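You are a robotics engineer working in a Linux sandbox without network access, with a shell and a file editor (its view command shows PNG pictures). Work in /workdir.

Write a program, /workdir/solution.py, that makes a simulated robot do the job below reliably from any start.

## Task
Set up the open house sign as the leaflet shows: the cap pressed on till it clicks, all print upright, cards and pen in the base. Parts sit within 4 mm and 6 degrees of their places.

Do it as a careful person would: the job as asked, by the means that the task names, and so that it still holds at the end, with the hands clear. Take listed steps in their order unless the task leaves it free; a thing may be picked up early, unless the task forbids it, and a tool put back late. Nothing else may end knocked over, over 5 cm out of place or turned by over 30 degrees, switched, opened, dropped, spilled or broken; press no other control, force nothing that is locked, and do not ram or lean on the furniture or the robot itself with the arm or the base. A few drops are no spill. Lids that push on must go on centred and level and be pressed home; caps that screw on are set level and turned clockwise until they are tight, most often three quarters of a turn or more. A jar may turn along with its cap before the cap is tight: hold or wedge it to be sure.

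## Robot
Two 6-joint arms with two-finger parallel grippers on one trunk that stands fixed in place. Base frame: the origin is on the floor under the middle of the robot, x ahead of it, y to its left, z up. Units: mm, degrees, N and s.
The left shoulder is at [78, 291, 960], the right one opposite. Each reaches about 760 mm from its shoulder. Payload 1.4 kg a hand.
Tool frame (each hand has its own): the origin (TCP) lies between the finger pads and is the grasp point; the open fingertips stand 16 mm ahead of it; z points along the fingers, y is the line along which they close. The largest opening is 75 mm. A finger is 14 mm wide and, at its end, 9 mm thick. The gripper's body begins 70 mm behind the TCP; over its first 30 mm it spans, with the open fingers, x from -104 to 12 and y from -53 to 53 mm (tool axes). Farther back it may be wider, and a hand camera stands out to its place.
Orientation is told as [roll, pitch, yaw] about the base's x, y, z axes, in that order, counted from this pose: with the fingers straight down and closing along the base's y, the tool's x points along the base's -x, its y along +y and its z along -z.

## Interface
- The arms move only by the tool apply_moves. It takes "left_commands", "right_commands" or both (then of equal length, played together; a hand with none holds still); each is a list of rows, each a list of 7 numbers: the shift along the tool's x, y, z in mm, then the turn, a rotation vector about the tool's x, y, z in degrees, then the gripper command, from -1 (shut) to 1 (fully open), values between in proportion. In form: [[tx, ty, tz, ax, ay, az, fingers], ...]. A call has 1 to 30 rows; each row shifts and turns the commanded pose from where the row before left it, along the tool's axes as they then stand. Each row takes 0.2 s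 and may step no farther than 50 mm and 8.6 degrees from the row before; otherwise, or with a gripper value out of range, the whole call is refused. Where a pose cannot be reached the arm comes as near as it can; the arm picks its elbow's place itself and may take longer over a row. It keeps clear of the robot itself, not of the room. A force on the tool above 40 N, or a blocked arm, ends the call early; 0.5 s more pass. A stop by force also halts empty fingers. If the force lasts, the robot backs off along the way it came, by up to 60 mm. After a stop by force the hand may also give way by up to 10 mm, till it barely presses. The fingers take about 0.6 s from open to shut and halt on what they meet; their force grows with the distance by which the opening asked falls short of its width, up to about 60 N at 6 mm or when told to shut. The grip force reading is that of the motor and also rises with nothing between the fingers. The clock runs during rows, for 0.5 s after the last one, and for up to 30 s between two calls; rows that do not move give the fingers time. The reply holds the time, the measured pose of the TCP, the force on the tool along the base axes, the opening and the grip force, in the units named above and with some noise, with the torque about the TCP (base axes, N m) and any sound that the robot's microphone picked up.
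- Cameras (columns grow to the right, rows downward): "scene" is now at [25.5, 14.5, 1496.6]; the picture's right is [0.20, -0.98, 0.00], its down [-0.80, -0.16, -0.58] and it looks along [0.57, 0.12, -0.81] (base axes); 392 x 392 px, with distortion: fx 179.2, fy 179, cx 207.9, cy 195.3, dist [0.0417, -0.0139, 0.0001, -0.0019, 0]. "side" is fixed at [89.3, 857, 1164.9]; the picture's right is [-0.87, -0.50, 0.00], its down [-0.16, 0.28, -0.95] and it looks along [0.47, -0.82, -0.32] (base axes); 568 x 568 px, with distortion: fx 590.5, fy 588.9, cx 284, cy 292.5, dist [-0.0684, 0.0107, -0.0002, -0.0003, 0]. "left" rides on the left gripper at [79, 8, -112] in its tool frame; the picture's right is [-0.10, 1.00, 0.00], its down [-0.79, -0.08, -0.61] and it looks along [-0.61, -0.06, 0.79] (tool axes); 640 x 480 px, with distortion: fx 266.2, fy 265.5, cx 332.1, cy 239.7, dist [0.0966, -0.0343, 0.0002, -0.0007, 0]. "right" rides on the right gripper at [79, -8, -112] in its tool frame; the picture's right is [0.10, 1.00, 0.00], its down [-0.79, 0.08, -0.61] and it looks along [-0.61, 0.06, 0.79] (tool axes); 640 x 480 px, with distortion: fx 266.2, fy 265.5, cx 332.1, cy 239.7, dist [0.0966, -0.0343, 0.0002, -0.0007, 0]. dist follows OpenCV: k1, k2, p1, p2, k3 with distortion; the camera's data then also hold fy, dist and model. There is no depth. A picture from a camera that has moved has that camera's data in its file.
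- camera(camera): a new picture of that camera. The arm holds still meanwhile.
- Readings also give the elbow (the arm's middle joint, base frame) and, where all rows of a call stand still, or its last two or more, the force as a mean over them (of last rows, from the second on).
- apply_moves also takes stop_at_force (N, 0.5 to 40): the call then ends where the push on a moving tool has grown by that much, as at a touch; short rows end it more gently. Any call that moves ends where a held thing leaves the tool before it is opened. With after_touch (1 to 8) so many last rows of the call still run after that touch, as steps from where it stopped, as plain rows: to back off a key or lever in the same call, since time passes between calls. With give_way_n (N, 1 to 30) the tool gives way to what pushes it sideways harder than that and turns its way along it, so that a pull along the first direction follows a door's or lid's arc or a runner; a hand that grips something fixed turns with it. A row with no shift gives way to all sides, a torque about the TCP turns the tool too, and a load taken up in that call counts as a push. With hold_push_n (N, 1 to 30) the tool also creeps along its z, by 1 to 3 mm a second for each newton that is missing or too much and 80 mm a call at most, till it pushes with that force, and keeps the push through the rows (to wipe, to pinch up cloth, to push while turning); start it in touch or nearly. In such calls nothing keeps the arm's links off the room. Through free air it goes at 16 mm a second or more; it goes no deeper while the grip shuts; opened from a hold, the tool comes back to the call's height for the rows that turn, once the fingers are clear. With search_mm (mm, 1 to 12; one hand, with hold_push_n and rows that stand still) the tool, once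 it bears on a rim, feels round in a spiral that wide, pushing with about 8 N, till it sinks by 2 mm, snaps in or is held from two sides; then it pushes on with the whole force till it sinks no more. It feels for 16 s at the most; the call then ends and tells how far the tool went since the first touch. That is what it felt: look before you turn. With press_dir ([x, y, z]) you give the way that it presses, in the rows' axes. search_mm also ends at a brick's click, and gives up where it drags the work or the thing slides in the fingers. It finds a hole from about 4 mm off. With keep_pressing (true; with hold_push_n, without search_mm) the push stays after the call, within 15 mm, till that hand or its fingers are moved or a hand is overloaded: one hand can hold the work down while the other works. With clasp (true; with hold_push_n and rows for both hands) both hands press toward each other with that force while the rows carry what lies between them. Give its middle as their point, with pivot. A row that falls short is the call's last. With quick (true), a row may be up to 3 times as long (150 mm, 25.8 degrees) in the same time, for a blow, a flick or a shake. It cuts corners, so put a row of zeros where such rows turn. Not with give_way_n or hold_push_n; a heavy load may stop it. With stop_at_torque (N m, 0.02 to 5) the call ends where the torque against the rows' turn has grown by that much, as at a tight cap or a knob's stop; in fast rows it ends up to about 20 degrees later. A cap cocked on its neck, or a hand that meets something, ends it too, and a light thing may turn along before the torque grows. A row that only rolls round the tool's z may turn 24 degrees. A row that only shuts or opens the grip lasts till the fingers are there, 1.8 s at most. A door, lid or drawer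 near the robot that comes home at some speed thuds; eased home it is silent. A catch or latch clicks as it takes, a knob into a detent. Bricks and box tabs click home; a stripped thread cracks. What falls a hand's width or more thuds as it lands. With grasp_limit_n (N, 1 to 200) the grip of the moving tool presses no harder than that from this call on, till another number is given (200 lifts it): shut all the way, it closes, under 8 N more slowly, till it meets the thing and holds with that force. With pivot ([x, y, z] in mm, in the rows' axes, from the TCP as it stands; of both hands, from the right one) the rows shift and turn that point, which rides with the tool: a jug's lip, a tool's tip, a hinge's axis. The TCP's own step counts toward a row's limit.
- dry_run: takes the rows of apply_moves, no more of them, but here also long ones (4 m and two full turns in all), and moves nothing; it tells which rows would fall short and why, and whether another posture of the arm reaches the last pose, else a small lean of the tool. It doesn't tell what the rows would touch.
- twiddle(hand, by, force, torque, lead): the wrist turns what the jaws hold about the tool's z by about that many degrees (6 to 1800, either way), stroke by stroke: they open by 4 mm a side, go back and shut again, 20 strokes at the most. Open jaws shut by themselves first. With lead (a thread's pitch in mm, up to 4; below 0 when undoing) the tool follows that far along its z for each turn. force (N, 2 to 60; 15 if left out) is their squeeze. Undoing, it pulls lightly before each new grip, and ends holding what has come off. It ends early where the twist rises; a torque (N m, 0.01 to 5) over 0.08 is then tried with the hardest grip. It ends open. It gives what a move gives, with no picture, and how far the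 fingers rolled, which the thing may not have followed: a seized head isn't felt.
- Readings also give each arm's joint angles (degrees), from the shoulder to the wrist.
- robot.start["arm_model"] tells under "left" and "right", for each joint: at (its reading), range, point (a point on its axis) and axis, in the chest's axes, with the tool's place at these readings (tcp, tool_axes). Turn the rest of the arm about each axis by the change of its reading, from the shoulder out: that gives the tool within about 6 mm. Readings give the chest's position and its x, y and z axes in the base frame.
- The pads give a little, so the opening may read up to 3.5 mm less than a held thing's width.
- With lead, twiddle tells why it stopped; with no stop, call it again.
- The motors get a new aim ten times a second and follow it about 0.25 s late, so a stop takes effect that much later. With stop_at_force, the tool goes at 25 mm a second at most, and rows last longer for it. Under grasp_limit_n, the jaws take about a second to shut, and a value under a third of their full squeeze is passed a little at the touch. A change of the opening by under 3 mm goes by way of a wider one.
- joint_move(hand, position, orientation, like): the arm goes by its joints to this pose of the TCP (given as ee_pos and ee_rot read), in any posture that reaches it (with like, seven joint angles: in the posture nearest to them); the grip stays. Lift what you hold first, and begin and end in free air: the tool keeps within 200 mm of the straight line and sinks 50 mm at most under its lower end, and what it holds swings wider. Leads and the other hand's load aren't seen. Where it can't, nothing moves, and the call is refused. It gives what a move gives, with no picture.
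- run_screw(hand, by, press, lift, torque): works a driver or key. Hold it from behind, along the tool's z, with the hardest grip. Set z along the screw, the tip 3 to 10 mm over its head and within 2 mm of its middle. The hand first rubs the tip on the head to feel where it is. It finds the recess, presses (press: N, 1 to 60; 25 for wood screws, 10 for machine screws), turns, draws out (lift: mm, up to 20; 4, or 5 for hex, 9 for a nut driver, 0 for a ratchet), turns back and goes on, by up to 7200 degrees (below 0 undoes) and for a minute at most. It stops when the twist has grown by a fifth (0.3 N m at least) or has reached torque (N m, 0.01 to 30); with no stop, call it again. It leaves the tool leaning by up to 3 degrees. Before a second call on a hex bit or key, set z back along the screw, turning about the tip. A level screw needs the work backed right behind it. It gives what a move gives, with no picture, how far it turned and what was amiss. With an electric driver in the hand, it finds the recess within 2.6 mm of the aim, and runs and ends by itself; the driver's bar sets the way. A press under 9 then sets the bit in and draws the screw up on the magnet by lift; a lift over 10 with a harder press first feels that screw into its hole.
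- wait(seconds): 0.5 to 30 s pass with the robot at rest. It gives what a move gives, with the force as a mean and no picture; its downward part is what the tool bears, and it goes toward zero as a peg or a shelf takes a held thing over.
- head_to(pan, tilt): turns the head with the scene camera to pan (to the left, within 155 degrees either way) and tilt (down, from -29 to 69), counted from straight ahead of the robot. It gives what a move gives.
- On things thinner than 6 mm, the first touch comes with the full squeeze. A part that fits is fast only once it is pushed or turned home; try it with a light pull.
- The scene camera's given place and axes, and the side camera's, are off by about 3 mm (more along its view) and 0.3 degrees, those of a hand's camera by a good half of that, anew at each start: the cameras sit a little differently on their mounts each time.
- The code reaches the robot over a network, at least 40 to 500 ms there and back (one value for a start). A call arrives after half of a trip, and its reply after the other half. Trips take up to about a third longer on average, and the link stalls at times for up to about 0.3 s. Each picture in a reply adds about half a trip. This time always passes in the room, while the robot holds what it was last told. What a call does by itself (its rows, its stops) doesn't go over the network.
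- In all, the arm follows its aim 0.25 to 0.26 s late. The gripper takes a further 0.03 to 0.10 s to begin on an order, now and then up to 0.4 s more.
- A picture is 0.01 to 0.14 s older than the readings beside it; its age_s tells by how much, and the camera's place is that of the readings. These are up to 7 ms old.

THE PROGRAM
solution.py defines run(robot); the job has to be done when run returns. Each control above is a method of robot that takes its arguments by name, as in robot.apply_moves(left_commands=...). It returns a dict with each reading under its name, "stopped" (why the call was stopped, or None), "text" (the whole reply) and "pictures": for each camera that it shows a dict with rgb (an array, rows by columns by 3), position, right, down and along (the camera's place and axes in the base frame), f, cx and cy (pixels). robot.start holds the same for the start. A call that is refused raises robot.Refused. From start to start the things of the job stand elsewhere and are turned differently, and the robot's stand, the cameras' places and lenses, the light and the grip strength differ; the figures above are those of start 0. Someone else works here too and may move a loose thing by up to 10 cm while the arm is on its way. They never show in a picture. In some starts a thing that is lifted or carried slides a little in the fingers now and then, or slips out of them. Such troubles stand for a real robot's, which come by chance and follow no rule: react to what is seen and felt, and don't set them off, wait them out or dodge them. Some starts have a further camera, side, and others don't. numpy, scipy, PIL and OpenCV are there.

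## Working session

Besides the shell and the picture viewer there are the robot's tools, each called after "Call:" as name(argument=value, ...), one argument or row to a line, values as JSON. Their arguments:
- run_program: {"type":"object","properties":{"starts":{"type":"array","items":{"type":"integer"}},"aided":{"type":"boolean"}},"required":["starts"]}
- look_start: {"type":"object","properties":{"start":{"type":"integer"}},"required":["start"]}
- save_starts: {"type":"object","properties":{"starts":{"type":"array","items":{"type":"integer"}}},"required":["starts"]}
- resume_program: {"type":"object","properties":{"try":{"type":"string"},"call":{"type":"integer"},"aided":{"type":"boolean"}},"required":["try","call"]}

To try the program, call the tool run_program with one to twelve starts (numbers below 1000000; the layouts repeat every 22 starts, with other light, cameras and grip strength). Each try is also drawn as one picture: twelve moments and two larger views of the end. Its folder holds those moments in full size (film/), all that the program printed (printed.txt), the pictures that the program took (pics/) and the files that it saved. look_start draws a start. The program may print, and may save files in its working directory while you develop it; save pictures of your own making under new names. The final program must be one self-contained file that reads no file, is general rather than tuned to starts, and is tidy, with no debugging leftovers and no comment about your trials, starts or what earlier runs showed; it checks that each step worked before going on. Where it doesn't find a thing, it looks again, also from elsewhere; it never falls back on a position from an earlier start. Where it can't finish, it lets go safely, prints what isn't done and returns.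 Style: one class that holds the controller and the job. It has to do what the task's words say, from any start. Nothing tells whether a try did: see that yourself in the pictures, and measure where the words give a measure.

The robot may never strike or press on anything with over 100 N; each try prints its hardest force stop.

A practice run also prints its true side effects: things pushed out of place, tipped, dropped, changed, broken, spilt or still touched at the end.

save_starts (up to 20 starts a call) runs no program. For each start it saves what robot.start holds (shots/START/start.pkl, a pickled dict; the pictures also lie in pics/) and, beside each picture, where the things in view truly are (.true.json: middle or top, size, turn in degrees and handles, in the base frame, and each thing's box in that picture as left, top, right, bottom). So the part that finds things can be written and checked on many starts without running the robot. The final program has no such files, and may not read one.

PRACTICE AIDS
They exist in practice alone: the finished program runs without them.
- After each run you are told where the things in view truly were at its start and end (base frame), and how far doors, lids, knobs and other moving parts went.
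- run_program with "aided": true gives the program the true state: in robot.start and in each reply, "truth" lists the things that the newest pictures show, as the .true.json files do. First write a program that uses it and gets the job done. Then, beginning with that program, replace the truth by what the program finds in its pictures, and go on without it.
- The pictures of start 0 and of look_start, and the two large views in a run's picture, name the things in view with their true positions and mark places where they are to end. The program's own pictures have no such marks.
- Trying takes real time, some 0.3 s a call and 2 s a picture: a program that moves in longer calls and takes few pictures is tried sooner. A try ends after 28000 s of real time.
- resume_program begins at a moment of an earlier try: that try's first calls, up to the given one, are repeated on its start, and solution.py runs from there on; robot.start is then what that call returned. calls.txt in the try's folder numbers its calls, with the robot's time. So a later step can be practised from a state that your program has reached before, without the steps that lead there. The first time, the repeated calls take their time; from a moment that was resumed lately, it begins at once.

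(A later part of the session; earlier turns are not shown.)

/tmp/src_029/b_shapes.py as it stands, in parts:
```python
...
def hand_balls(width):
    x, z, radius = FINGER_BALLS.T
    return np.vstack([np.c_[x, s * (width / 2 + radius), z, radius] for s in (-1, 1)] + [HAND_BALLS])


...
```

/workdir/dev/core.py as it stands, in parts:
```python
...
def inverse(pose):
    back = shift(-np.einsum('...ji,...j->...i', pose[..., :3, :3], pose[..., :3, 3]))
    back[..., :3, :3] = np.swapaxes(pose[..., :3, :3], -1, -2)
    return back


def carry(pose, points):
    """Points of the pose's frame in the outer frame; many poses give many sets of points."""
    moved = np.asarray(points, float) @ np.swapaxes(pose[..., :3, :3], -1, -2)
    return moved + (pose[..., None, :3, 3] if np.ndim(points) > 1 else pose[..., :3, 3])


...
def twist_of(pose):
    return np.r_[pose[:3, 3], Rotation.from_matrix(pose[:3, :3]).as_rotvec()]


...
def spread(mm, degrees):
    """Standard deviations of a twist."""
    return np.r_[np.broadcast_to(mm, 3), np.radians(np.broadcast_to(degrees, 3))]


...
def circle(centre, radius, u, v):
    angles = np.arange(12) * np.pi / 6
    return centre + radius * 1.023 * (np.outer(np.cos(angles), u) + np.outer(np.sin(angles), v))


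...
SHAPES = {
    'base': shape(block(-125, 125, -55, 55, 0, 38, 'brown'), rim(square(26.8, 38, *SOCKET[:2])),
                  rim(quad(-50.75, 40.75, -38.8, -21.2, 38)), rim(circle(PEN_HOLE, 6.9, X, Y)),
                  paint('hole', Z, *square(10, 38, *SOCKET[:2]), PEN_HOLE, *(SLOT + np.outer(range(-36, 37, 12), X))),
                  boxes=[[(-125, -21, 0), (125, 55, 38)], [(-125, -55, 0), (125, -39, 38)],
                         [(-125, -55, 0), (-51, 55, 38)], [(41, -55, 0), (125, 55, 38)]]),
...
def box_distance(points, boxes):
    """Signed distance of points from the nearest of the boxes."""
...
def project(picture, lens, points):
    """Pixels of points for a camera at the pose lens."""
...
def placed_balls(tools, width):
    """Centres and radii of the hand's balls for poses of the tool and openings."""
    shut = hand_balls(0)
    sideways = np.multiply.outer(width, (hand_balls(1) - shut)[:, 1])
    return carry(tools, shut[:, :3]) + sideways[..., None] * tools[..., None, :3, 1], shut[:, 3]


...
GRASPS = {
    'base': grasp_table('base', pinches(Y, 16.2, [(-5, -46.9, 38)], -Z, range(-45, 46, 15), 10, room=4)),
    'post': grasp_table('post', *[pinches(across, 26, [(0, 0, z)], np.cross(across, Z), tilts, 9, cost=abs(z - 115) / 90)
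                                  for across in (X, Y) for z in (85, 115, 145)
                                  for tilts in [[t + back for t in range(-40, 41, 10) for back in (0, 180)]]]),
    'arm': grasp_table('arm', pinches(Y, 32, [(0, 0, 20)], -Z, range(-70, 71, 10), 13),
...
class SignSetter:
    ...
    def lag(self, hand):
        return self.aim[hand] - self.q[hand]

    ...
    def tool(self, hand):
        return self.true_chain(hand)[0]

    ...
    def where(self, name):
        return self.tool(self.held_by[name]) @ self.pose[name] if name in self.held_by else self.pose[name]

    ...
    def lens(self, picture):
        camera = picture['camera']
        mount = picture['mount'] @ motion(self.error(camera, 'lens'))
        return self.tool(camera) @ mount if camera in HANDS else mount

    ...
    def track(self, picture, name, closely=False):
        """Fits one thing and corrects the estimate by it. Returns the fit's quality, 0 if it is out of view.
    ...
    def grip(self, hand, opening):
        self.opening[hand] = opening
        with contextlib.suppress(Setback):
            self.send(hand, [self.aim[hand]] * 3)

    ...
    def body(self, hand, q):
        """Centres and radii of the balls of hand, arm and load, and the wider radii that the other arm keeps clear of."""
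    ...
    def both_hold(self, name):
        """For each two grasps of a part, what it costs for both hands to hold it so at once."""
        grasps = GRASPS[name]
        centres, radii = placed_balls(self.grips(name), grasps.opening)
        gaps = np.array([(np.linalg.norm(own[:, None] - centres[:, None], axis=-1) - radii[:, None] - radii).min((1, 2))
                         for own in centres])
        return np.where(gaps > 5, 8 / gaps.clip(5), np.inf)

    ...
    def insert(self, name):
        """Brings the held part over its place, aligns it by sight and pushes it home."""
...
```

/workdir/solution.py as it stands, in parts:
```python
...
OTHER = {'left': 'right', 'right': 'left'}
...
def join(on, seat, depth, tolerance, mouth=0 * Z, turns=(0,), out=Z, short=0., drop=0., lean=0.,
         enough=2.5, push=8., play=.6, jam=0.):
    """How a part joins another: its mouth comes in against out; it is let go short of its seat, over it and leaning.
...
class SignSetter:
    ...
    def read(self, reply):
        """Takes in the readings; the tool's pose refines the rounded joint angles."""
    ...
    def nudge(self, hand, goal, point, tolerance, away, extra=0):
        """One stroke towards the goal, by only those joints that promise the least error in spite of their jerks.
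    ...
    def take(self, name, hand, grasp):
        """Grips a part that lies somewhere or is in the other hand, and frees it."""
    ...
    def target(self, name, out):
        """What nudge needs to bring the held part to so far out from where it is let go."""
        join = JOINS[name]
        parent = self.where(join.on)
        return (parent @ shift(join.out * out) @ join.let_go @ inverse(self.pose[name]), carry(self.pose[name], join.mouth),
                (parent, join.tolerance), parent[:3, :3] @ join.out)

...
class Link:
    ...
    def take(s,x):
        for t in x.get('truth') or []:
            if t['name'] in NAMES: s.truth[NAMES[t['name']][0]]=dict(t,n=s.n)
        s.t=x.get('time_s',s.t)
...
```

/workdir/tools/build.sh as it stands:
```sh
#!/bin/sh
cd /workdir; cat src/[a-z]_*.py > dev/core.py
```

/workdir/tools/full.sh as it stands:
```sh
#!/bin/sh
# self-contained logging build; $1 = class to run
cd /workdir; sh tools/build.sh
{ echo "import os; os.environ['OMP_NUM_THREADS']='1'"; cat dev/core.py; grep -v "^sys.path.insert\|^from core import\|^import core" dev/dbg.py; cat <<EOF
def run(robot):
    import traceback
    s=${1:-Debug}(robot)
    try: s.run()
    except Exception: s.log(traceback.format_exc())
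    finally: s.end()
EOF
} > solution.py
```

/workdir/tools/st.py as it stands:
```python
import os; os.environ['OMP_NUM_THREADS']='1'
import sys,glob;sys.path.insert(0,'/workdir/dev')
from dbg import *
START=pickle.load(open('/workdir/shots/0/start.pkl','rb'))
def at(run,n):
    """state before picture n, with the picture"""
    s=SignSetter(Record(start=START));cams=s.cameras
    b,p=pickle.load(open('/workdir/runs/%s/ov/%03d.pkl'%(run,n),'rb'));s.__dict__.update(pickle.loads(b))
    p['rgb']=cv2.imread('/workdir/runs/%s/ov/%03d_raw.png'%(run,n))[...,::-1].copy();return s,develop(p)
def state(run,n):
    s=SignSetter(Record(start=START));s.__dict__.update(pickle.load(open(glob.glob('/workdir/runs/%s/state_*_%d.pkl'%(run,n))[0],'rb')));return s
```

```bash
cd /workdir; cat > /tmp/t1.py <<'EOF'
import sys;sys.path.insert(0,'/workdir/tools')
from st import *
g=GRASPS['cards']
print(g.grip[40].round(2),g.opening[40])
for n in (469,470,472,473,475,492,495,498,525,528,531):
    s,p=at('030_start249',n)
    goal=s.where('cards')@g.grip[40]
    print(n,twist_of(inverse(goal)@s.tool('left'))/spread(1,1),'tip',carry(inverse(goal)@s.tool('left'),16*Z)-16*Z,'lagL',s.lag('left'),'lagR',s.lag('right'))
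s=state('030_start249',481);goal=s.where('cards')@g.grip[40];print(twist_of(inverse(goal)@s.tool('left'))/spread(1,1),s.lag('left'),s.lag('right'))
s,p=at('030_start244',246)
import core
oa=core.align
def al(*a):
    f=oa(*a); print('fit',f and (round(f.quality,2),f.count)); return f
core.align=al
print(s.track(p,'arm',True))
EOF
python3 /tmp/t1.py; cat src/f_plan.py
```

```text
[[-0.7  0.   0.7 -5. ]
 [ 0.   1.   0.   0. ]
 [-0.7  0.  -0.7 44. ]
 [ 0.   0.   0.   1. ]] 32.0
469 [ -0.3  -0.  -42.    0.1   0.2  -0.2] tip [ -0.2  -0.1 -42. ] lagL [ 0.6  0.9 -0.8  0.8 -0.6 -0.7] lagR [ 0.5 -1.6  1.3 -2.8  0.8 -0.7]
470 [  0.1   0.4 -42.9  -0.6   0.5   0.1] tip [  0.2   0.5 -42.9] lagL [ 0.6  0.9 -0.8  0.8 -0.6 -0.7] lagR [ 0.5 -1.6  1.3 -2.8  0.8 -0.7]
472 [  1.5  -0.6 -22.3   0.2   0.3   0.1] tip [  1.6  -0.6 -22.3] lagL [ 0.7  1.2  1.3 -2.2  1.1  1.2] lagR [ 0.4 -1.5  1.3 -2.8  0.8 -0.7]
473 [  1.4  -0.2 -22.4   0.1   0.4   0.2] tip [  1.5  -0.2 -22.4] lagL [ 0.7  1.2  1.3 -2.2  1.1  1.2] lagR [ 0.4 -1.5  1.3 -2.8  0.8 -0.7]
475 [-0.8 -0.7 -5.5 -0.6 -0.2 -0.3] tip [-0.8 -0.5 -5.5] lagL [ 0.9  1.6 -1.1 -1.9  1.4  1. ] lagR [ 0.4 -1.5  1.1 -2.8  0.4 -0.7]
492 [  0.6  -1.2 -40.    0.3  -0.3  -0.2] tip [  0.5  -1.3 -40. ] lagL [ 0.3  1.2 -0.9  1.1  1.1  0.5] lagR [ 0.6  0.2 -0.7 -2.8 -0.3  0.5]
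495 [ -0.   -0.7 -19.7   0.4   0.1  -0.4] tip [ -0.   -0.8 -19.7] lagL [ 0.6  0.9 -0.4 -2.1  1.4  0.7] lagR [ 0.6  0.3 -0.7 -2.7 -0.2  0.5]
498 [ 3.8 -0.8 -6.3 -0.3  0.3 -0.9] tip [ 3.9 -0.7 -6.3] lagL [ 1.2  1.3 -0.7 -3.2  1.6  1. ] lagR [ 0.5  0.2 -0.6 -2.7 -0.6  0.1]
525 [  0.8   2.2 -42.   -0.3   0.1   0.4] tip [  0.8   2.2 -42. ] lagL [ 0.5  1.1  1.  -1.3 -0.6  1. ] lagR [ 0.4 -1.4  0.8  0.4  1.3 -0.8]
528 [  4.3  -1.1 -18.8   0.6   0.7  -0.4] tip [  4.5  -1.3 -18.8] lagL [ 0.7  0.7  0.8 -2.4  1.3  1.1] lagR [ 0.3 -1.4  0.7  0.4  1.2 -0.8]
531 [ 1.6 -0.6 -7.  -1.6  0.6 -0.9] tip [ 1.7 -0.2 -7. ] lagL [ 0.9  0.9 -0.  -3.   1.   0.9] lagR [ 0.3 -1.3  0.7  0.   0.  -0.8]
[  1.7   1.  -36.6   0.5   0.   -0.2] [ 0.  -1.9 -1.2  1.3 -0.7 -0.8] [ 0.6 -1.5  0.6 -2.4 -0.4 -0.7]
fit (np.float64(0.73), np.int64(20))
fit (np.float64(0.53), np.int64(20))
fit (np.float64(0.81), np.int64(31))
0.7284832501895404
    # ------------------------------------------------------------ planning

    def effort(self, hand, tools, openings, things):
        """What each series of tool poses costs; infinitely much if one is out of reach or touches something."""
        q, room = self.joints_for(hand, tools)
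        room, cost = room.min(-1), np.full(tools.shape[:-3], np.inf)
        reached = np.flatnonzero(room > 3)
        for some in np.array_split(reached, len(reached) // 500 + 1) if len(reached) else []:
            some = np.unravel_index(some, cost.shape)
            centres, radii = placed_balls(tools[some], np.broadcast_to(openings, cost.shape)[some][:, None])
            fingers, body = [self.gap(centres[..., balls, :], radii[balls], things).min(-1)
                             for balls in (slice(-len(HAND_BALLS)), slice(-len(HAND_BALLS), None))]
            body = np.minimum(body, self.gap(*arm_balls(hand, *chain(hand, q[some])[1:]), things).min(-1) - 5).clip(1)
            swing = np.sin(np.radians(q[some][..., 4])).min(-1)
            cost[some] = np.where((fingers > 1) & (body > 2),
                                  10 / (room[some] - 2) + 4 / fingers.clip(1) + 25 / body + .5 / swing, np.inf)
        return cost

    def handling(self, name, hand, poses, grips, way_out, things, among=True):
        """The cost of each grasp for a part at each pose that leaves or arrives along way_out."""
        grasps = GRASPS[name]
        among = np.broadcast_to(among, len(grips))
        tools = poses[:, None] @ grips[among]
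        series = np.stack([tools, tools @ shift(-40 * Z), shift(way_out) @ tools], -3)
        cost = np.full((len(poses), len(grips)), np.inf)
        cost[:, among] = self.effort(hand, series, grasps.opening[among], things)
        return cost

    def grips(self, name):
        """The part's grasps as poses of the tool; the one in use is given as it truly is."""
        grips = GRASPS[name].grip.copy()
        if name in self.held_by:
            grips[self.grasp] = inverse(self.pose[name])
        return grips

    def picking(self, name, things):
        """For each hand, the cost of picking the part up with each grasp."""
        grasps, others = GRASPS[name], {key: pose for key, pose in things.items() if key != name}
        pose = shift(Z * max(TABLE - carry(things[name], SHAPES[name].corners)[:, 2].min(), 0)) @ things[name]
        return {hand: self.handling(name, hand, pose[None], grasps.reach, 45 * Z, others)[0] + grasps.cost + self.blame[name, hand]
                for hand in HANDS}

    def starting(self, name):
        """For each hand, the cost of beginning with each grasp; a held part allows only the one in use."""
        if name not in self.held_by:
            return self.picking(name, self.things())
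        in_use = np.arange(len(GRASPS[name].grip)) == self.grasp
        return {hand: np.where(in_use & (hand == self.held_by[name]), 0, np.inf) for hand in HANDS}

    def placing(self, name, places):
        """For each hand, the cost of setting the part down at each of the places with each grasp."""
        return {hand: self.handling(name, hand, places, self.grips(name), 45 * Z, self.things(name))
                + 40 / self.room_round(name, places).clip(5)[:, None] for hand in HANDS}

    def joining(self, name, things):
        """For each hand, the cost of putting the part in its place, by symmetric turn and grasp."""
        join, others = JOINS[name], {key: pose for key, pose in things.items() if key != name}
        way_out = things[join.on][:3, :3] @ join.out * (join.depth + 20)
        poses = things[join.on] @ join.let_go @ join.turns
        grips = self.grips(name)
        jams = join.jam * np.linalg.norm(np.cross(carry(grips, 8 * Z) - join.mouth, join.out), axis=1)
        return {hand: self.handling(name, hand, poses, grips, way_out, others) + jams + self.blame[name, hand] for hand in HANDS}

    def mark_area(self):
        """The part of the table that is known to be usable: where the job's own things lie."""
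        corners = np.vstack([carry(pose, SHAPES[name].corners) for name, pose in self.things('leaflet').items()])[:, :2]
        self.area = corners.min(0), corners.max(0)

    def room_round(self, name, poses):
        """How far a part at each of these poses is from the other things; a wider berth is given to those that stand."""
        room = np.full(len(poses), np.inf)
        for other, pose in self.things(name).items():
            points = carry(inverse(pose) @ poses[room > 0], SHAPES[name].points)
            berth = 0 if other in ('post', 'arm', 'cap', 'cards') and other not in self.sign else 12
            room[room > 0] = np.minimum(room[room > 0], box_distance(points, SHAPES[other].boxes).min(1, initial=np.inf) - berth)
        return room

    def free_places(self, name, rests, count, room=20):
        """Random poses on the table, among the job's parts, with this much room round them."""
        spots = self.rng.uniform(*self.area, (50 * count, 2))
        poses = shift(np.c_[spots, np.full(len(spots), TABLE)]) @ turn(Z, self.rng.uniform(0, 360, len(spots)))
        poses = poses @ np.array(rests)[self.rng.integers(0, len(rests), len(spots))]
        corners = carry(poses, SHAPES[name].corners)[..., :2]
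        poses = poses[((corners > self.area[0] - 20 + room) & (corners < self.area[1] + 20 - room)).all((1, 2))]
        return poses[self.room_round(name, poses) > room][:count]

    def meeting_places(self, name):
        """Random poses in free air at which a part might change hands, and those planned before; the panel stays upright."""
        poses = shift(self.rng.uniform((330, -170, 890), (560, 170, 1080), (500, 3)))
        poses[:, :3, :3] = Rotation.random(len(poses), random_state=self.rng).as_matrix()
        if name == 'panel':
            poses[:, :3, :3] = turn(Z, self.rng.uniform(0, 360, len(poses)))[:, :3, :3]
        poses = np.array([*poses @ shift(-SHAPES[name].centre), *self.meetings[name]])
        return poses[self.gap(carry(poses, SHAPES[name].points), 0, self.things(name)) > 40]

    def both_hold(self, name):
        """For each two grasps of a part, what it costs for both hands to hold it so at once."""
        grasps = GRASPS[name]
        centres, radii = placed_balls(self.grips(name), grasps.opening)
        gaps = np.array([(np.linalg.norm(own[:, None] - centres[:, None], axis=-1) - radii[:, None] - radii).min((1, 2))
                         for own in centres])
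        return np.where(gaps > 5, 8 / gaps.clip(5), np.inf)

    def first_move(self, name, starts, ends):
        """The cheapest way from a start to an end, each a cost by hand and grasp.

        Returns the hand and grasp to start with and how that hand passes the part on: None if it goes
        straight to the end, else the pose of the part and the other hand's grasp, or None for the table.
        """
        grasps, grips, things = GRASPS[name], self.grips(name), self.things(name)
        worth, moves = {hand: ends[hand].copy() for hand in HANDS}, {hand: [None] * len(grasps.grip) for hand in HANDS}
        for passes in range(8):     # first with one change of grasp, then with more
            hand = min(HANDS, key=lambda h: (starts[h] + worth[h]).min())
            grasp = (starts[hand] + worth[hand]).argmin()
            if starts[hand][grasp] + worth[hand][grasp] < (2 * BLAME if passes < 4 else np.inf):
                h, move = hand, moves[hand][grasp]
                while move and move[1] is not None:
                    self.meetings[name].append(move[0])
                    h, move = OTHER[h], moves[OTHER[h]][move[1]]
                return hand, grasp, moves[hand][grasp]
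            air, both = self.meeting_places(name), self.both_hold(name)
            table = self.free_places(name, RESTS[name][:1], 150 * (name in SET_DOWN))
            taking = {h: self.handling(name, h, air, grips, 0 * Z, things, np.isfinite(worth[h])) + worth[h] for h in HANDS}
            lifting = np.hstack([self.handling(name, h, table, grips, 45 * Z, things, np.isfinite(worth[h])) + worth[h]
                                 for h in HANDS]).min(1)
            for h in HANDS:
                wanted = np.isfinite(starts[h]) | (passes >= 4) & np.isinf(worth[h])
                giving = self.handling(name, h, air, grips, 0 * Z, things, wanted)
                laying = self.handling(name, h, table, grips, 45 * Z, things, wanted) + lifting[:, None]
                for g in np.flatnonzero(wanted):
                    total = giving[:, g, None] + taking[OTHER[h]] + both[g] + grasps.cost
                    at, other = np.unravel_index(total.argmin(), total.shape)
                    if total[at, other] < worth[h][g]:
                        worth[h][g], moves[h][g] = total[at, other], (air[at], other)
                    if laying[:, g].min(initial=np.inf) < worth[h][g]:
                        worth[h][g], moves[h][g] = laying[:, g].min(), (table[laying[:, g].argmin()], None)
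        raise Setback('no way to bring it to its place')

    def outlook(self, base, bound=np.inf):
        """What the whole job would cost with the base at this pose."""
        things, total = dict(self.things(), base=base), 0
        for name, join in JOINS.items():
            picks, joins = self.picking(name, things), self.joining(name, things)
            direct = min((picks[hand] + joins[hand].min(0)).min() for hand in HANDS)
            passed_on = min(np.min(list(picks.values())), 20) + np.min(np.array(list(joins.values()))[..., GRASPS[name].cost < 3]) + 8
            self.note_outlook(name, direct, passed_on)
            total += min(direct, passed_on)
            if total > bound:
                return np.inf
            things[name] = things[join.on] @ join.seat
        return total

    def better_places(self):
        """The places by which to take the base, one grasp each, if the job gains more than that costs."""
        best, bound = [], np.inf if self.held_by else self.outlook(self.pose['base'])
        if bound < EASY_JOB:
            return best
        places = self.free_places('base', [UPRIGHT], 700, 6)
        cost = np.hstack(list(self.placing('base', places).values())) + 1
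        price = (np.hstack(list(self.starting('base').values())) + cost).min(1) + 4
        ways = [[place] for place in places]
        for _ in range(2 * bool(ways)):
            taken_at = price[:, None] + cost
            offers, vias = taken_at.min(0) + cost, taken_at.argmin(0)
            ways = [ways[vias[offer.argmin()]] + way[-1:] if offer.min() < old else way
                    for offer, old, way in zip(offers, price, ways)]
            price = np.minimum(price, offers.min(1))
        facing_first = sorted(np.flatnonzero(np.isfinite(price)), key=lambda i: places[i, 1, 0] > -.1)
        for i in facing_first[:150]:
            total = price[i] + self.outlook(places[i], bound - price[i])
            if total < bound:
                best, bound = ways[i], total
        return best

    def note_outlook(self, *a):
        pass
```

```bash
cd /workdir; python3 tools/ov.py 030_start249 2 472 473 475 498; cat tools/ov.py; grep -a "^\[4[67][0-9]\]\|^\[48[01]\]" runs/030_start249/calls.txt | head -0; sed -n 470,482p runs/030_start249/calls.txt | cut -c1-200; grep -n "def hand_balls" -A22 src/*.py
```

```text
import sys;sys.path.insert(0,'/workdir/tools')
from st import *
# ov.py run cols calls... : whole pictures with the model's edges
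run,cols=sys.argv[1],int(sys.argv[2]);t=[];W=1280//cols
for n in map(int,sys.argv[3:]):
    s,p=at(run,n)
    for k in GRASPS:
        if k in s.pose: s.track(p,k)
    im=cv2.resize(np.ascontiguousarray(overlay(s,p,sc=2 if cols==1 else 1)),(W,W*3//4),interpolation=cv2.INTER_AREA);cv2.putText(im,'%d %s'%(n,p['camera']),(4,18),0,.6,(0,255,255),2);t.append(im)
while len(t)%cols: t.append(t[0]*0)
cv2.imwrite('/workdir/view/a.png',np.vstack([np.hstack(t[i:i+cols]) for i in range(0,len(t),cols)]))
470 1043.1 s camera
471 1045.7 s apply_moves
472 1045.9 s camera
473 1046.4 s camera
474 1049.1 s apply_moves
475 1049.3 s camera
476 1051.4 s apply_moves
477 1053.4 s apply_moves
478 1055.5 s apply_moves
479 1057.5 s apply_moves
480 1059.6 s apply_moves
481 1061.5 s apply_moves
482 1063.0 s apply_moves
src/b_shapes.py:170:def hand_balls(width):
src/b_shapes.py-171-    x, z, radius = FINGER_BALLS.T
src/b_shapes.py-172-    return np.vstack([np.c_[x, s * (width / 2 + radius), z, radius] for s in (-1, 1)] + [HAND_BALLS])
src/b_shapes.py-173-
src/b_shapes.py-174-
src/b_shapes.py-175-def arm_balls(hand, points, axes):
src/b_shapes.py-176-    """Centres and radii of balls along the upper arm, the forearm and the wrist, and for the motor beside the wrist."""
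src/b_shapes.py-177-    shoulder, elbow, wrist, swing = np.moveaxis(points[..., 1:5, :], -2, 0)
src/b_shapes.py-178-    knee = elbow + .057 * (wrist - elbow) - .231 * np.cross(axes[..., 2, :], wrist - elbow)
src/b_shapes.py-179-    motor = swing - 66 * SIDE[hand] * axes[..., 4, :]
src/b_shapes.py-180-    balls = ([(.4 * shoulder + .6 * elbow, 50), (elbow, 55), (wrist, 52), (swing, 43), (motor, 43), (.7 * motor + .3 * wrist, 44)]
src/b_shapes.py-181-             + [(knee + (wrist - knee) * share, 46) for share in (0, .22, .44, .64, .83)])
src/b_shapes.py-182-    centres, radii = zip(*balls)
src/b_shapes.py-183-    return np.stack(centres, -2), np.array(radii, float)
src/b_shapes.py-184-
src/b_shapes.py-185-
src/b_shapes.py-186-def box_distance(points, boxes):
src/b_shapes.py-187-    """Signed distance of points from the nearest of the boxes."""
src/b_shapes.py-188-    nearest = np.inf
src/b_shapes.py-189-    for low, high in boxes:
src/b_shapes.py-190-        out = np.maximum(low - points, points - high)
src/b_shapes.py-191-        deepest = np.maximum(np.maximum(out[..., 0], out[..., 1]), out[..., 2])
src/b_shapes.py-192-        out = np.maximum(out, 0)
```

View /workdir/view/a.png

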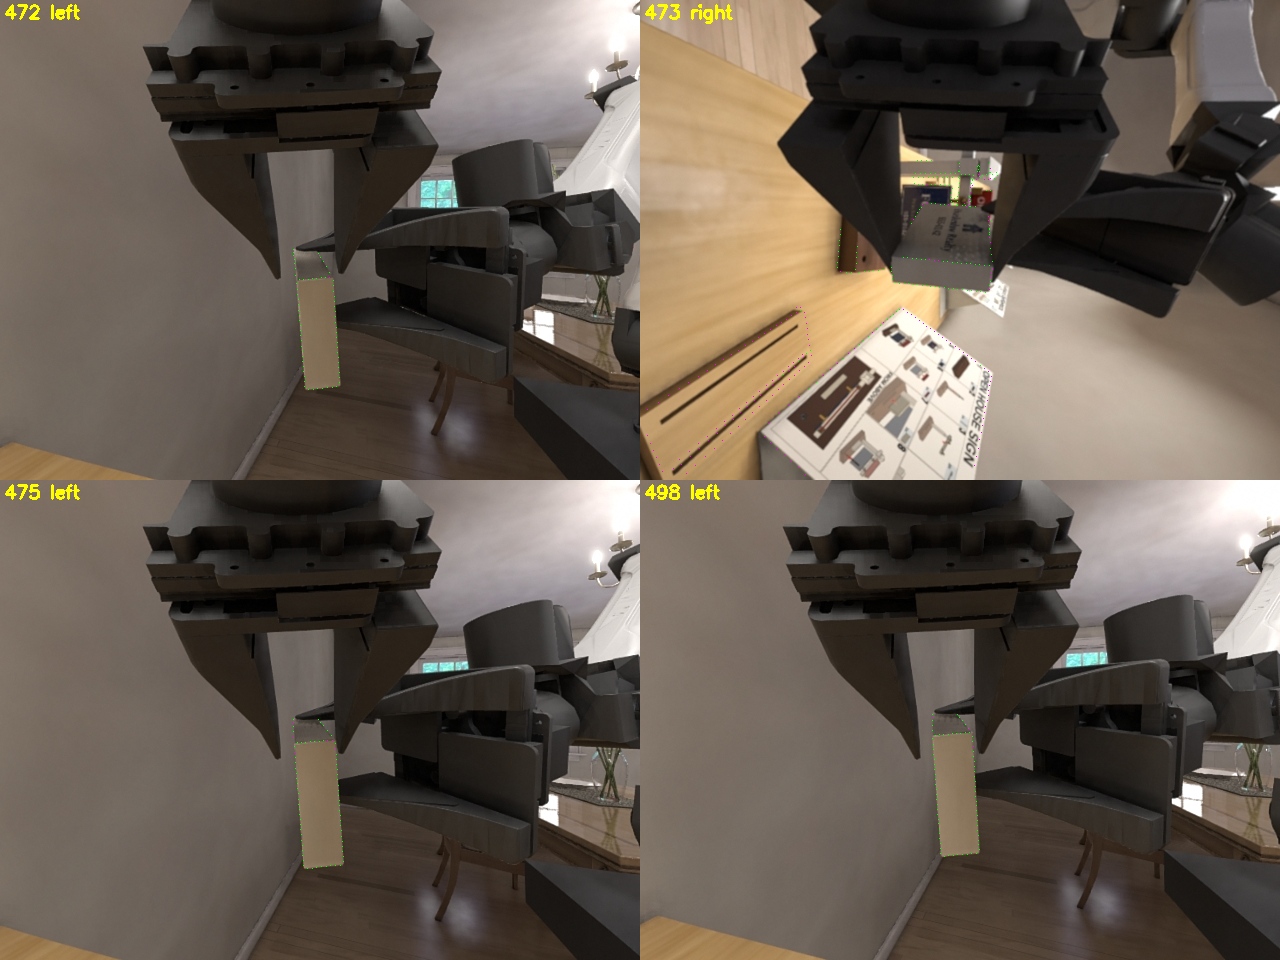

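```bash
cd /workdir; sed -n 140,172p src/b_shapes.py; cat > /tmp/t1.py <<'EOF'
import sys;sys.path.insert(0,'/workdir/tools')
from st import *
g=GRASPS['cards']
for n in (472,475,498,531):
    s,p=at('030_start249',n)
    a,ra=placed_balls(s.tool('left'),s.width['left']);b,rb=placed_balls(s.tool('right'),s.width['right'])
    d=np.linalg.norm(a[:,None]-b,axis=-1)-ra[:,None]-rb
    i,j=np.unravel_index(d.argmin(),d.shape);print(n,d.min().round(1),hand_balls(s.width['left'])[i],hand_balls(s.width['right'])[j], 'planned gap',8/s.both_hold('cards')[s.grasp,40],s.grasp)
    print((inverse(s.tool('left'))@s.tool('right')).round(2))
EOF
python3 /tmp/t1.py
```

```text
                 paint('black', -Y, *[(x, -4.6, z) for x in (-2.5, 2.5) for z in (25, 40, 55, 70, 91, 103, 115, 126)]),
                 piece(marks=dots([(x, 0, z) for x in (-15, 15) for z in (10, 45, 65, 85, 125)]
                                  + [(0, 0, z) for z in (-10, -4, 140, 146)], 'black', -Y, Y))),
    'cap': shape(prism(square(32, 0), square(32, 19), 'white', 'bottom sides'), prism(square(35.7, 18.8), square(35.7, 20.3)),
                 prism(square(35.7, 20.3), square(13, 36), 'white', 'top sides')),
    'holder': shape(block(-90, 90, -45, 45, 0, 18, None, 'top sides'), rim(quad(-82, 82, 25, 31, 18))),
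    'pen rest': shape(block(-24, 24, -43, -34, 0, 15, None, ''), block(-24, 24, 35, 45, 0, 15, None, ''),
                      block(-5, 5, -45, 45, 0, 6, None, '')),
}


def hand_solids(width):
    """What the gripper hides from a camera, in the tool's frame."""
    pieces = [block(-110, 16, -58, 58, -200, -66)]
    for s in (-1, 1):
        def section(x0, x1, thick, z):
            return quad(x0, x1, *sorted((s * (width / 2 - 1.2), s * (width / 2 + thick))), z)
        pieces += [prism(section(-110, 12, 34, -68), section(-38, 9, 18, -14)),
                   prism(section(-38, 9, 18, -15), section(-7, 8, 7, 18))]
    return np.array([p.solids[0] for p in pieces])


# Balls (x, z, radius) that fill one finger, and balls (x, y, z, radius) for the rest of the hand.
FINGER_BALLS = np.array([[-2, 12.5, 3.5], [2, 12.5, 3.5], [1, 5, 4.5], [-8, 5, 4.5], [0, -5, 6], [-14, -5, 6],
                         [-2, -17, 8], [-28, -18, 8], [-5, -32, 11], [-27, -33, 11], [-48, -34, 10],
                         [-8, -48, 14], [-40, -50, 14], [-70, -52, 14], [-93, -58, 13]])
HAND_BALLS = np.array([[x, y, -76, 20] for x in (-86, -46, -6) for y in (-35, 0, 35)]
                      + [[-44, 0, z, 36] for z in (-105, -135)] + [[85, 0, -122, 26], [48, 0, -120, 12], [15, 0, -120, 12]])


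def hand_balls(width):
    x, z, radius = FINGER_BALLS.T
    return np.vstack([np.c_[x, s * (width / 2 + radius), z, radius] for s in (-1, 1)] + [HAND_BALLS])
472 25.9 [ -8.  -20.3   5.    4.5] [-28.  -32.8 -18.    8. ] planned gap 8.529242784695768 19
[[ -0.7   0.7   0.3 -21.4]
 [  0.5   0.    0.9  -9.7]
 [  0.6   0.7  -0.3  64.5]
 [  0.    0.    0.    1. ]]
475 14.4 [-14.  -21.8  -5.    6. ] [-28.  -32.8 -18.    8. ] planned gap 8.497591708706096 19
[[ -0.7   0.7   0.3 -18.3]
 [  0.4   0.    0.9 -10.4]
 [  0.6   0.7  -0.3  47.8]
 [  0.    0.    0.    1. ]]
498 16.6 [-14.  -22.2  -5.    6. ] [-28.  -32.8 -18.    8. ] planned gap 7.9561919300135555 19
[[ -0.7   0.7   0.3 -22.9]
 [  0.4   0.    0.9 -10.2]
 [  0.6   0.7  -0.3  48.5]
 [  0.    0.    0.    1. ]]
531 15.5 [-14.  -22.1  -5.    6. ] [-28.  -32.8 -18.    8. ] planned gap 8.005183503701783 19
[[ -0.7   0.7   0.3 -21. ]
 [  0.4  -0.    0.9 -11.6]
 [  0.6   0.7  -0.3  48.6]
 [  0.    0.    0.    1. ]]
```

```bash
cd /workdir; cat > /tmp/t1.py <<'EOF'
import sys;sys.path.insert(0,'/workdir/tools')
from st import *
T=[]
for n,h,box in ((475,'right',(260,140,560,365)),(473,'left',(290,130,590,355)),(470,'left',(290,130,590,355)),(469,'right',(260,140,560,365))):
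    s,p=at('030_start249',n);s.track(p,'cards')
    L=s.lens(p);c,r=placed_balls(s.tool(h),s.width[h]);sc=2.1
    im=cv2.resize((255*(p['rgb'][...,::-1]/255.)**.5).astype(np.uint8),None,fx=sc,fy=sc,interpolation=cv2.INTER_CUBIC)
    for ci,ri in list(zip(c,r))[:30]:
        u=project(p,L,ci[None])[0];d=np.linalg.norm(project(p,L,(ci+ri*L[:3,1])[None])[0]-u)
        cv2.circle(im,tuple(((u+.5)*sc).astype(int).tolist()),int(d*sc),(0,255,0),1)
    im=im[::-1,::-1];T.append(im[int(box[1]*sc):int(box[1]*sc)+470,int(box[0]*sc):int(box[0]*sc)+630])
cv2.imwrite('view/a.png',np.vstack([np.hstack(T[:2]),np.hstack(T[2:])]))
EOF
python3 /tmp/t1.py
```

```text
(no output)
```

View /workdir/view/a.png

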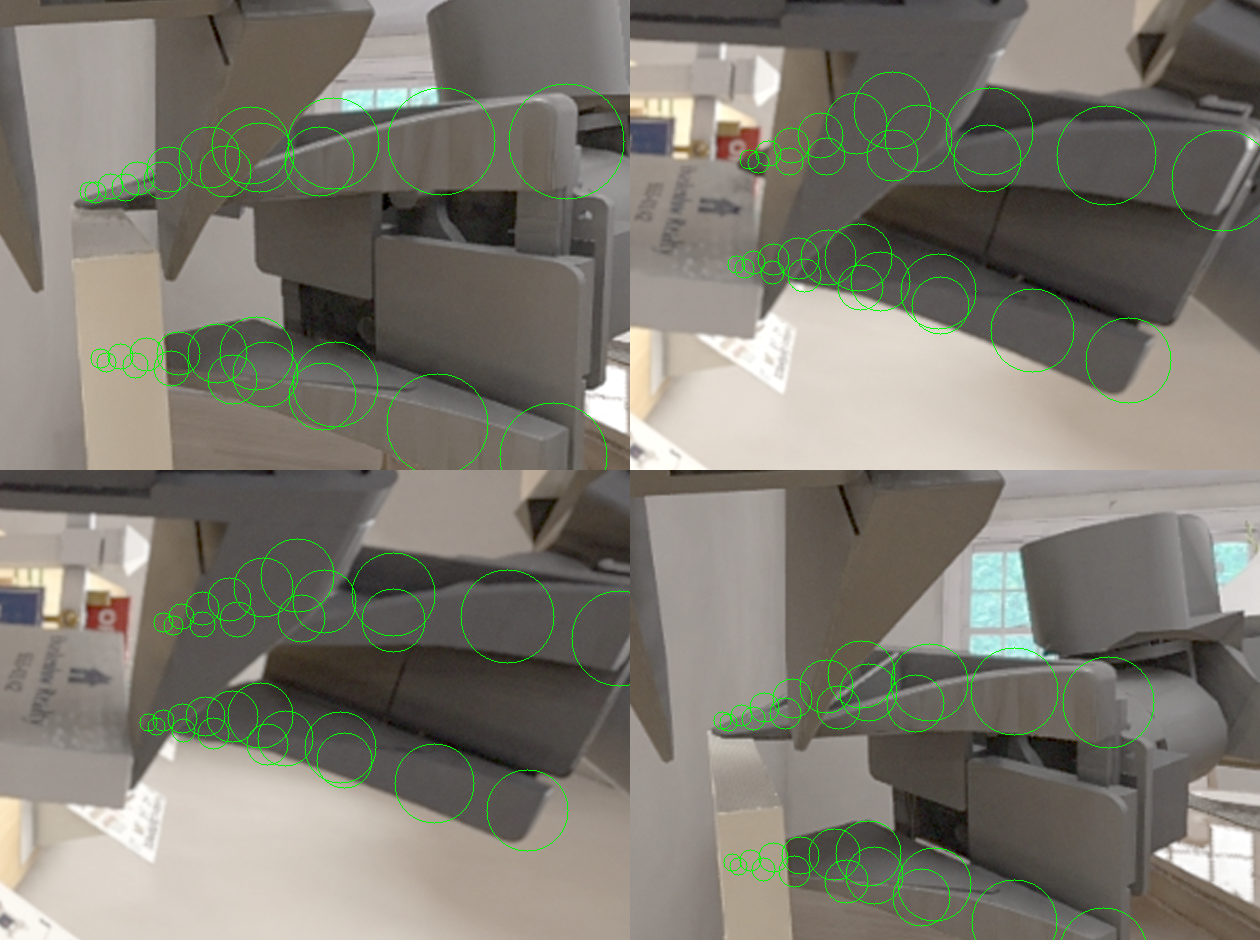

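```bash
cd /workdir; cat > /tmp/t1.py <<'EOF'
import sys;sys.path.insert(0,'/workdir/tools')
from st import *
for n in (469,472,475,498,531):
    s,p=at('030_start249',n)
    (a,ra,_),(b,rb,_)=s.body('left',s.q['left']),s.body('right',s.q['right'])
    d=np.linalg.norm(a[:,None]-b,axis=-1)-ra[:,None]-rb
    print(n,'non finger',d[30:55,:55].min().round(),d[:55,30:55].min().round(),'cards',box_distance(carry(inverse(s.where('cards')),a),SHAPES['cards'].boxes).__sub__(ra).min().round(1),'qR',s.q['right'].round(2).tolist(),'tcpR',s.tool('right')[:3,3])
for n in (481,506,536):
    s=state('030_start249',n);print(n,s.q['right'].round(2).tolist(),s.tool('right')[:3,3],s.reply['right_force'],s.reply['left_force'])
EOF
python3 /tmp/t1.py; grep -a -A22 "^\[537\] grip" runs/030_start249/log.txt | cut -c1-150;  ls runs/030_start249 | head -30
```

```text
469 non finger 83.0 73.0 cards 13.5 qR [29.52, -11.52, 150.67, -40.79, 75.02, -100.58] tcpR [ 424.8  -96.9 1033.4]
472 non finger 68.0 64.0 cards 7.4 qR [29.55, -11.58, 150.73, -40.77, 75.01, -100.58] tcpR [ 424.2  -96.9 1033.4]
475 non finger 53.0 55.0 cards 7.3 qR [29.58, -11.61, 150.87, -40.8, 75.49, -100.62] tcpR [ 424.3  -98.4 1032.7]
498 non finger 54.0 56.0 cards 7.4 qR [29.84, -10.74, 150.59, -42.5, 75.0, -99.79] tcpR [ 425.2  -94.9 1035.5]
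531 non finger 52.0 55.0 cards 7.3 qR [29.88, -11.39, 151.34, -41.58, 76.13, -100.0] tcpR [ 423.3  -98.7 1030. ]
481 [29.42, -11.64, 151.42, -41.19, 76.3, -100.61] [ 424.9 -103.  1030.2] [3.4, 1.5, -2.1] [-1.5, -0.9, -4.1]
506 [29.61, -10.38, 150.48, -42.4, 74.71, -99.6] [ 426.4  -95.2 1033. ] [-1.7, -2.6, 0.1] [-0.7, -1.2, -4.0]
536 [29.75, -11.42, 151.47, -40.5, 76.49, -100.03] [ 423.5 -101.6 1024.4] [3.4, 1.2, -2.0] [-1.7, 0.5, -4.4]
[537] grip left 44.2 -> 44.2 0.0
[537] LAY cards [372.5  74.5 748. ] -133
[537] route right True None 0.0s
[541] look right  ~ bas 0.98 arm 0.64 pan 0.71 car 0.91
[543] look right cards 0.85[-1.5 -0.3 -0.5] ~ bas 0.99
[546] grip right 75.0 -> 74.7 0.1
[548] look right cards 0.80[-2.  -2.5 -0.1] ~ bas 1.00
[549] watch right from [-190.4 -189.4  123.8] doubt 2.06
[550] look right base 0.96[-1.8 -1.4 -0.1] ~ pos 0.85 arm 0.74 pan 1.00 car 0.92
[551] watch right from [-179.7  -29.3  159.7] doubt 3.03
[552] look right cards 0.94[-1.7 -2.4 -0.3] ~ bas 0.95 pos 0.94 arm 0.63 pan 1.00
[552] TAKE cards right 7
[553] look right  ~ bas 0.97 pos 0.96 arm 0.74 pan 1.00 car 0.95
[555] look right cards 0.95[-2.2 -2.3 -0.5] ~ bas 0.98
[557] look right cards 0.97[-2.3 -2.2 -0.5] ~ bas 0.88
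[559] look right cards 0.96[-2.3 -2.3 -0.4] ~ bas 1.00
[562] settle right 3 miss [ 0.1  0.3  0.7  0.  -0.1 -0.1]
[564] grip right 0 -> 49.7 60.2
[566] look right cards 0.95[-2.1 -1.9  0.3] ~ bas 0.95 pos 1.00
[566] in hand [ 0.5 -0.1  0.6 -0.3  0.7  0.4] width 49.7 lag [-0.1 -3.3  0.   0.6  0.8  0.7]
[566] SAVED took_cards
[568] look right  ~ bas 0.94 pos 0.90 arm 0.68 pan 0.68 car 0.72
[570] look right cards 0.92[-2.6 -1.1  1. ] ~ bas 0.90 pos 0.94 pan 0.86
calls.txt
film
film.png
log.txt
ov
pics
printed.txt
solution.py
state_done_arm_166.pkl
state_done_base_41.pkl
state_done_cap_212.pkl
state_done_cards_658.pkl
state_done_panel_371.pkl
state_done_pen_705.pkl
state_done_post_103.pkl
state_done_strip_441.pkl
state_found_23.pkl
state_setback_341.pkl
state_setback_481.pkl
state_setback_506.pkl
state_setback_536.pkl
state_took_arm_115.pkl
state_took_base_33.pkl
state_took_cap_177.pkl
state_took_cards_464.pkl
state_took_cards_566.pkl
state_took_cards_584.pkl
state_took_panel_221.pkl
state_took_pen_669.pkl
state_took_post_53.pkl
```

```bash
cd /workdir; cat > /tmp/e.py <<'EOF'
import sys;sys.path.insert(0,'tools');from ed import sub
sub('e',"trials.append((fit.quality - .07 * level, fit, self.covariance.copy()))","trials.append((fit.quality - .07 * level * max(70 / fit.count, 1), fit, self.covariance.copy()))")
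sub('f',"return np.where(gaps > 5, 8 / gaps.clip(5), np.inf)","return np.where(gaps > 5, 220 / gaps.clip(5) ** 2, np.inf)")
sub('g',"""                    self.take(name, OTHER[hand], move[1])""","""                    hand, grasp = OTHER[hand], move[1]
                    self.take(name, hand, grasp)""")
sub('g',"""            goal, mouth, tolerance, out = self.target(name, max(along - 7, -2))
            if force <= 0:
                self.nudge(hand, goal, mouth, tolerance, out)
""","""            goal, mouth, (about, sigma), out = self.target(name, max(along - 7, -2))
            if force <= 0:
                urgency = np.r_[1 + 2 * (force + 1) * abs(join.out), 1, 1, 1]
                self.nudge(hand, goal, mouth, (about, sigma / urgency), out)
""")
sub('g',"entered = in_line and along < join.depth - 12 and not entered","entered = in_line and along < join.depth - 6 and not entered")
EOF
python3 /tmp/e.py; grep -a -B16 "does not go in" runs/030_start249/log.txt | cut -c1-170; sh tools/full.sh; python3 -c "import ast;ast.parse(open('solution.py').read())"
```

```text
[325] look left arm 0.89[-2.1 -2.9  0.9] panel 0.62[-2.2 -3.4  1.6] ~ bas 0.75 cap 0.80
[325]    offset 20.7 [-0.1  0.3  1.1] [-3.3  0.9  0.1] doubt 0.84
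[327] settle right 2 miss [ 0.   0.7  0.1  0.7 -0.  -0.2]
[328] look right arm 0.75[-2.1 -2.9  0.9] panel 0.78[-1.9 -3.2  1.4] ~ pos 0.87 cap 0.71
[328]    offset 22.1 [ 0.6 -0.4 -1.5] [-2.7 -0.2  0.4] doubt 0.22
[329] look left arm 0.89[-2.1 -2.8  0.9] panel 0.59[-2.6 -2.8  1.6] ~ bas 0.90 cap 0.78
[329]    offset 21.8 [ 0.4 -0.3 -1.2] [-2.8  0.5  1.2] doubt 0.79
[333] settle right 4 miss [-0.3  0.5 -0.7  0.5 -0.2  0.3]
[334] push panel F -1 along 13.7 [-0.4 -1.  -3.7] [-1.5  0.4  0.1] lag [ 0.3  0.9 -0.1 -2.7 -0.8  0.5]
[335] push panel F -1 along 7.2 [-1.  -0.7 -2.5] [0.9 0.5 1. ] lag [ 0.4  1.2 -0.1 -2.8 -0.6  0.5]
[336] push panel F -1 along 6.4 [ 1.1 -0.5 -1.8] [ 0.9 -0.7 -0.6] lag [ 0.7  1.1 -0.  -2.3  1.3 -0.8]
[337] push panel F 0 along 6.2 [ 0.5 -0.4 -1.5] [ 0.9 -0.7 -0.6] lag [ 0.4  1.1 -0.  -2.3 -1.  -0.8]
[338] look right arm 0.78[-1.6 -2.2  0.8] panel 0.79[-2.3 -3.   1.3] ~ pos 0.91 cap 0.81
[338]    offset 6.1 [ 1.1 -0.5 -1.6] [ 0.7 -1.3 -1.6] doubt 0.23
[339] look left arm 0.78[-1.3 -2.   0.8] panel 0.63[-1.8 -2.7  1.3] ~ bas 0.91 cap 0.81
[339]    offset 6.0 [ 1.2 -0.4 -1.6] [ 0.5 -1.3 -1.4] doubt 0.14
[341] SETBACK panel it does not go in ['work', 'bring', 'bring', 'insert', 'insert']
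```

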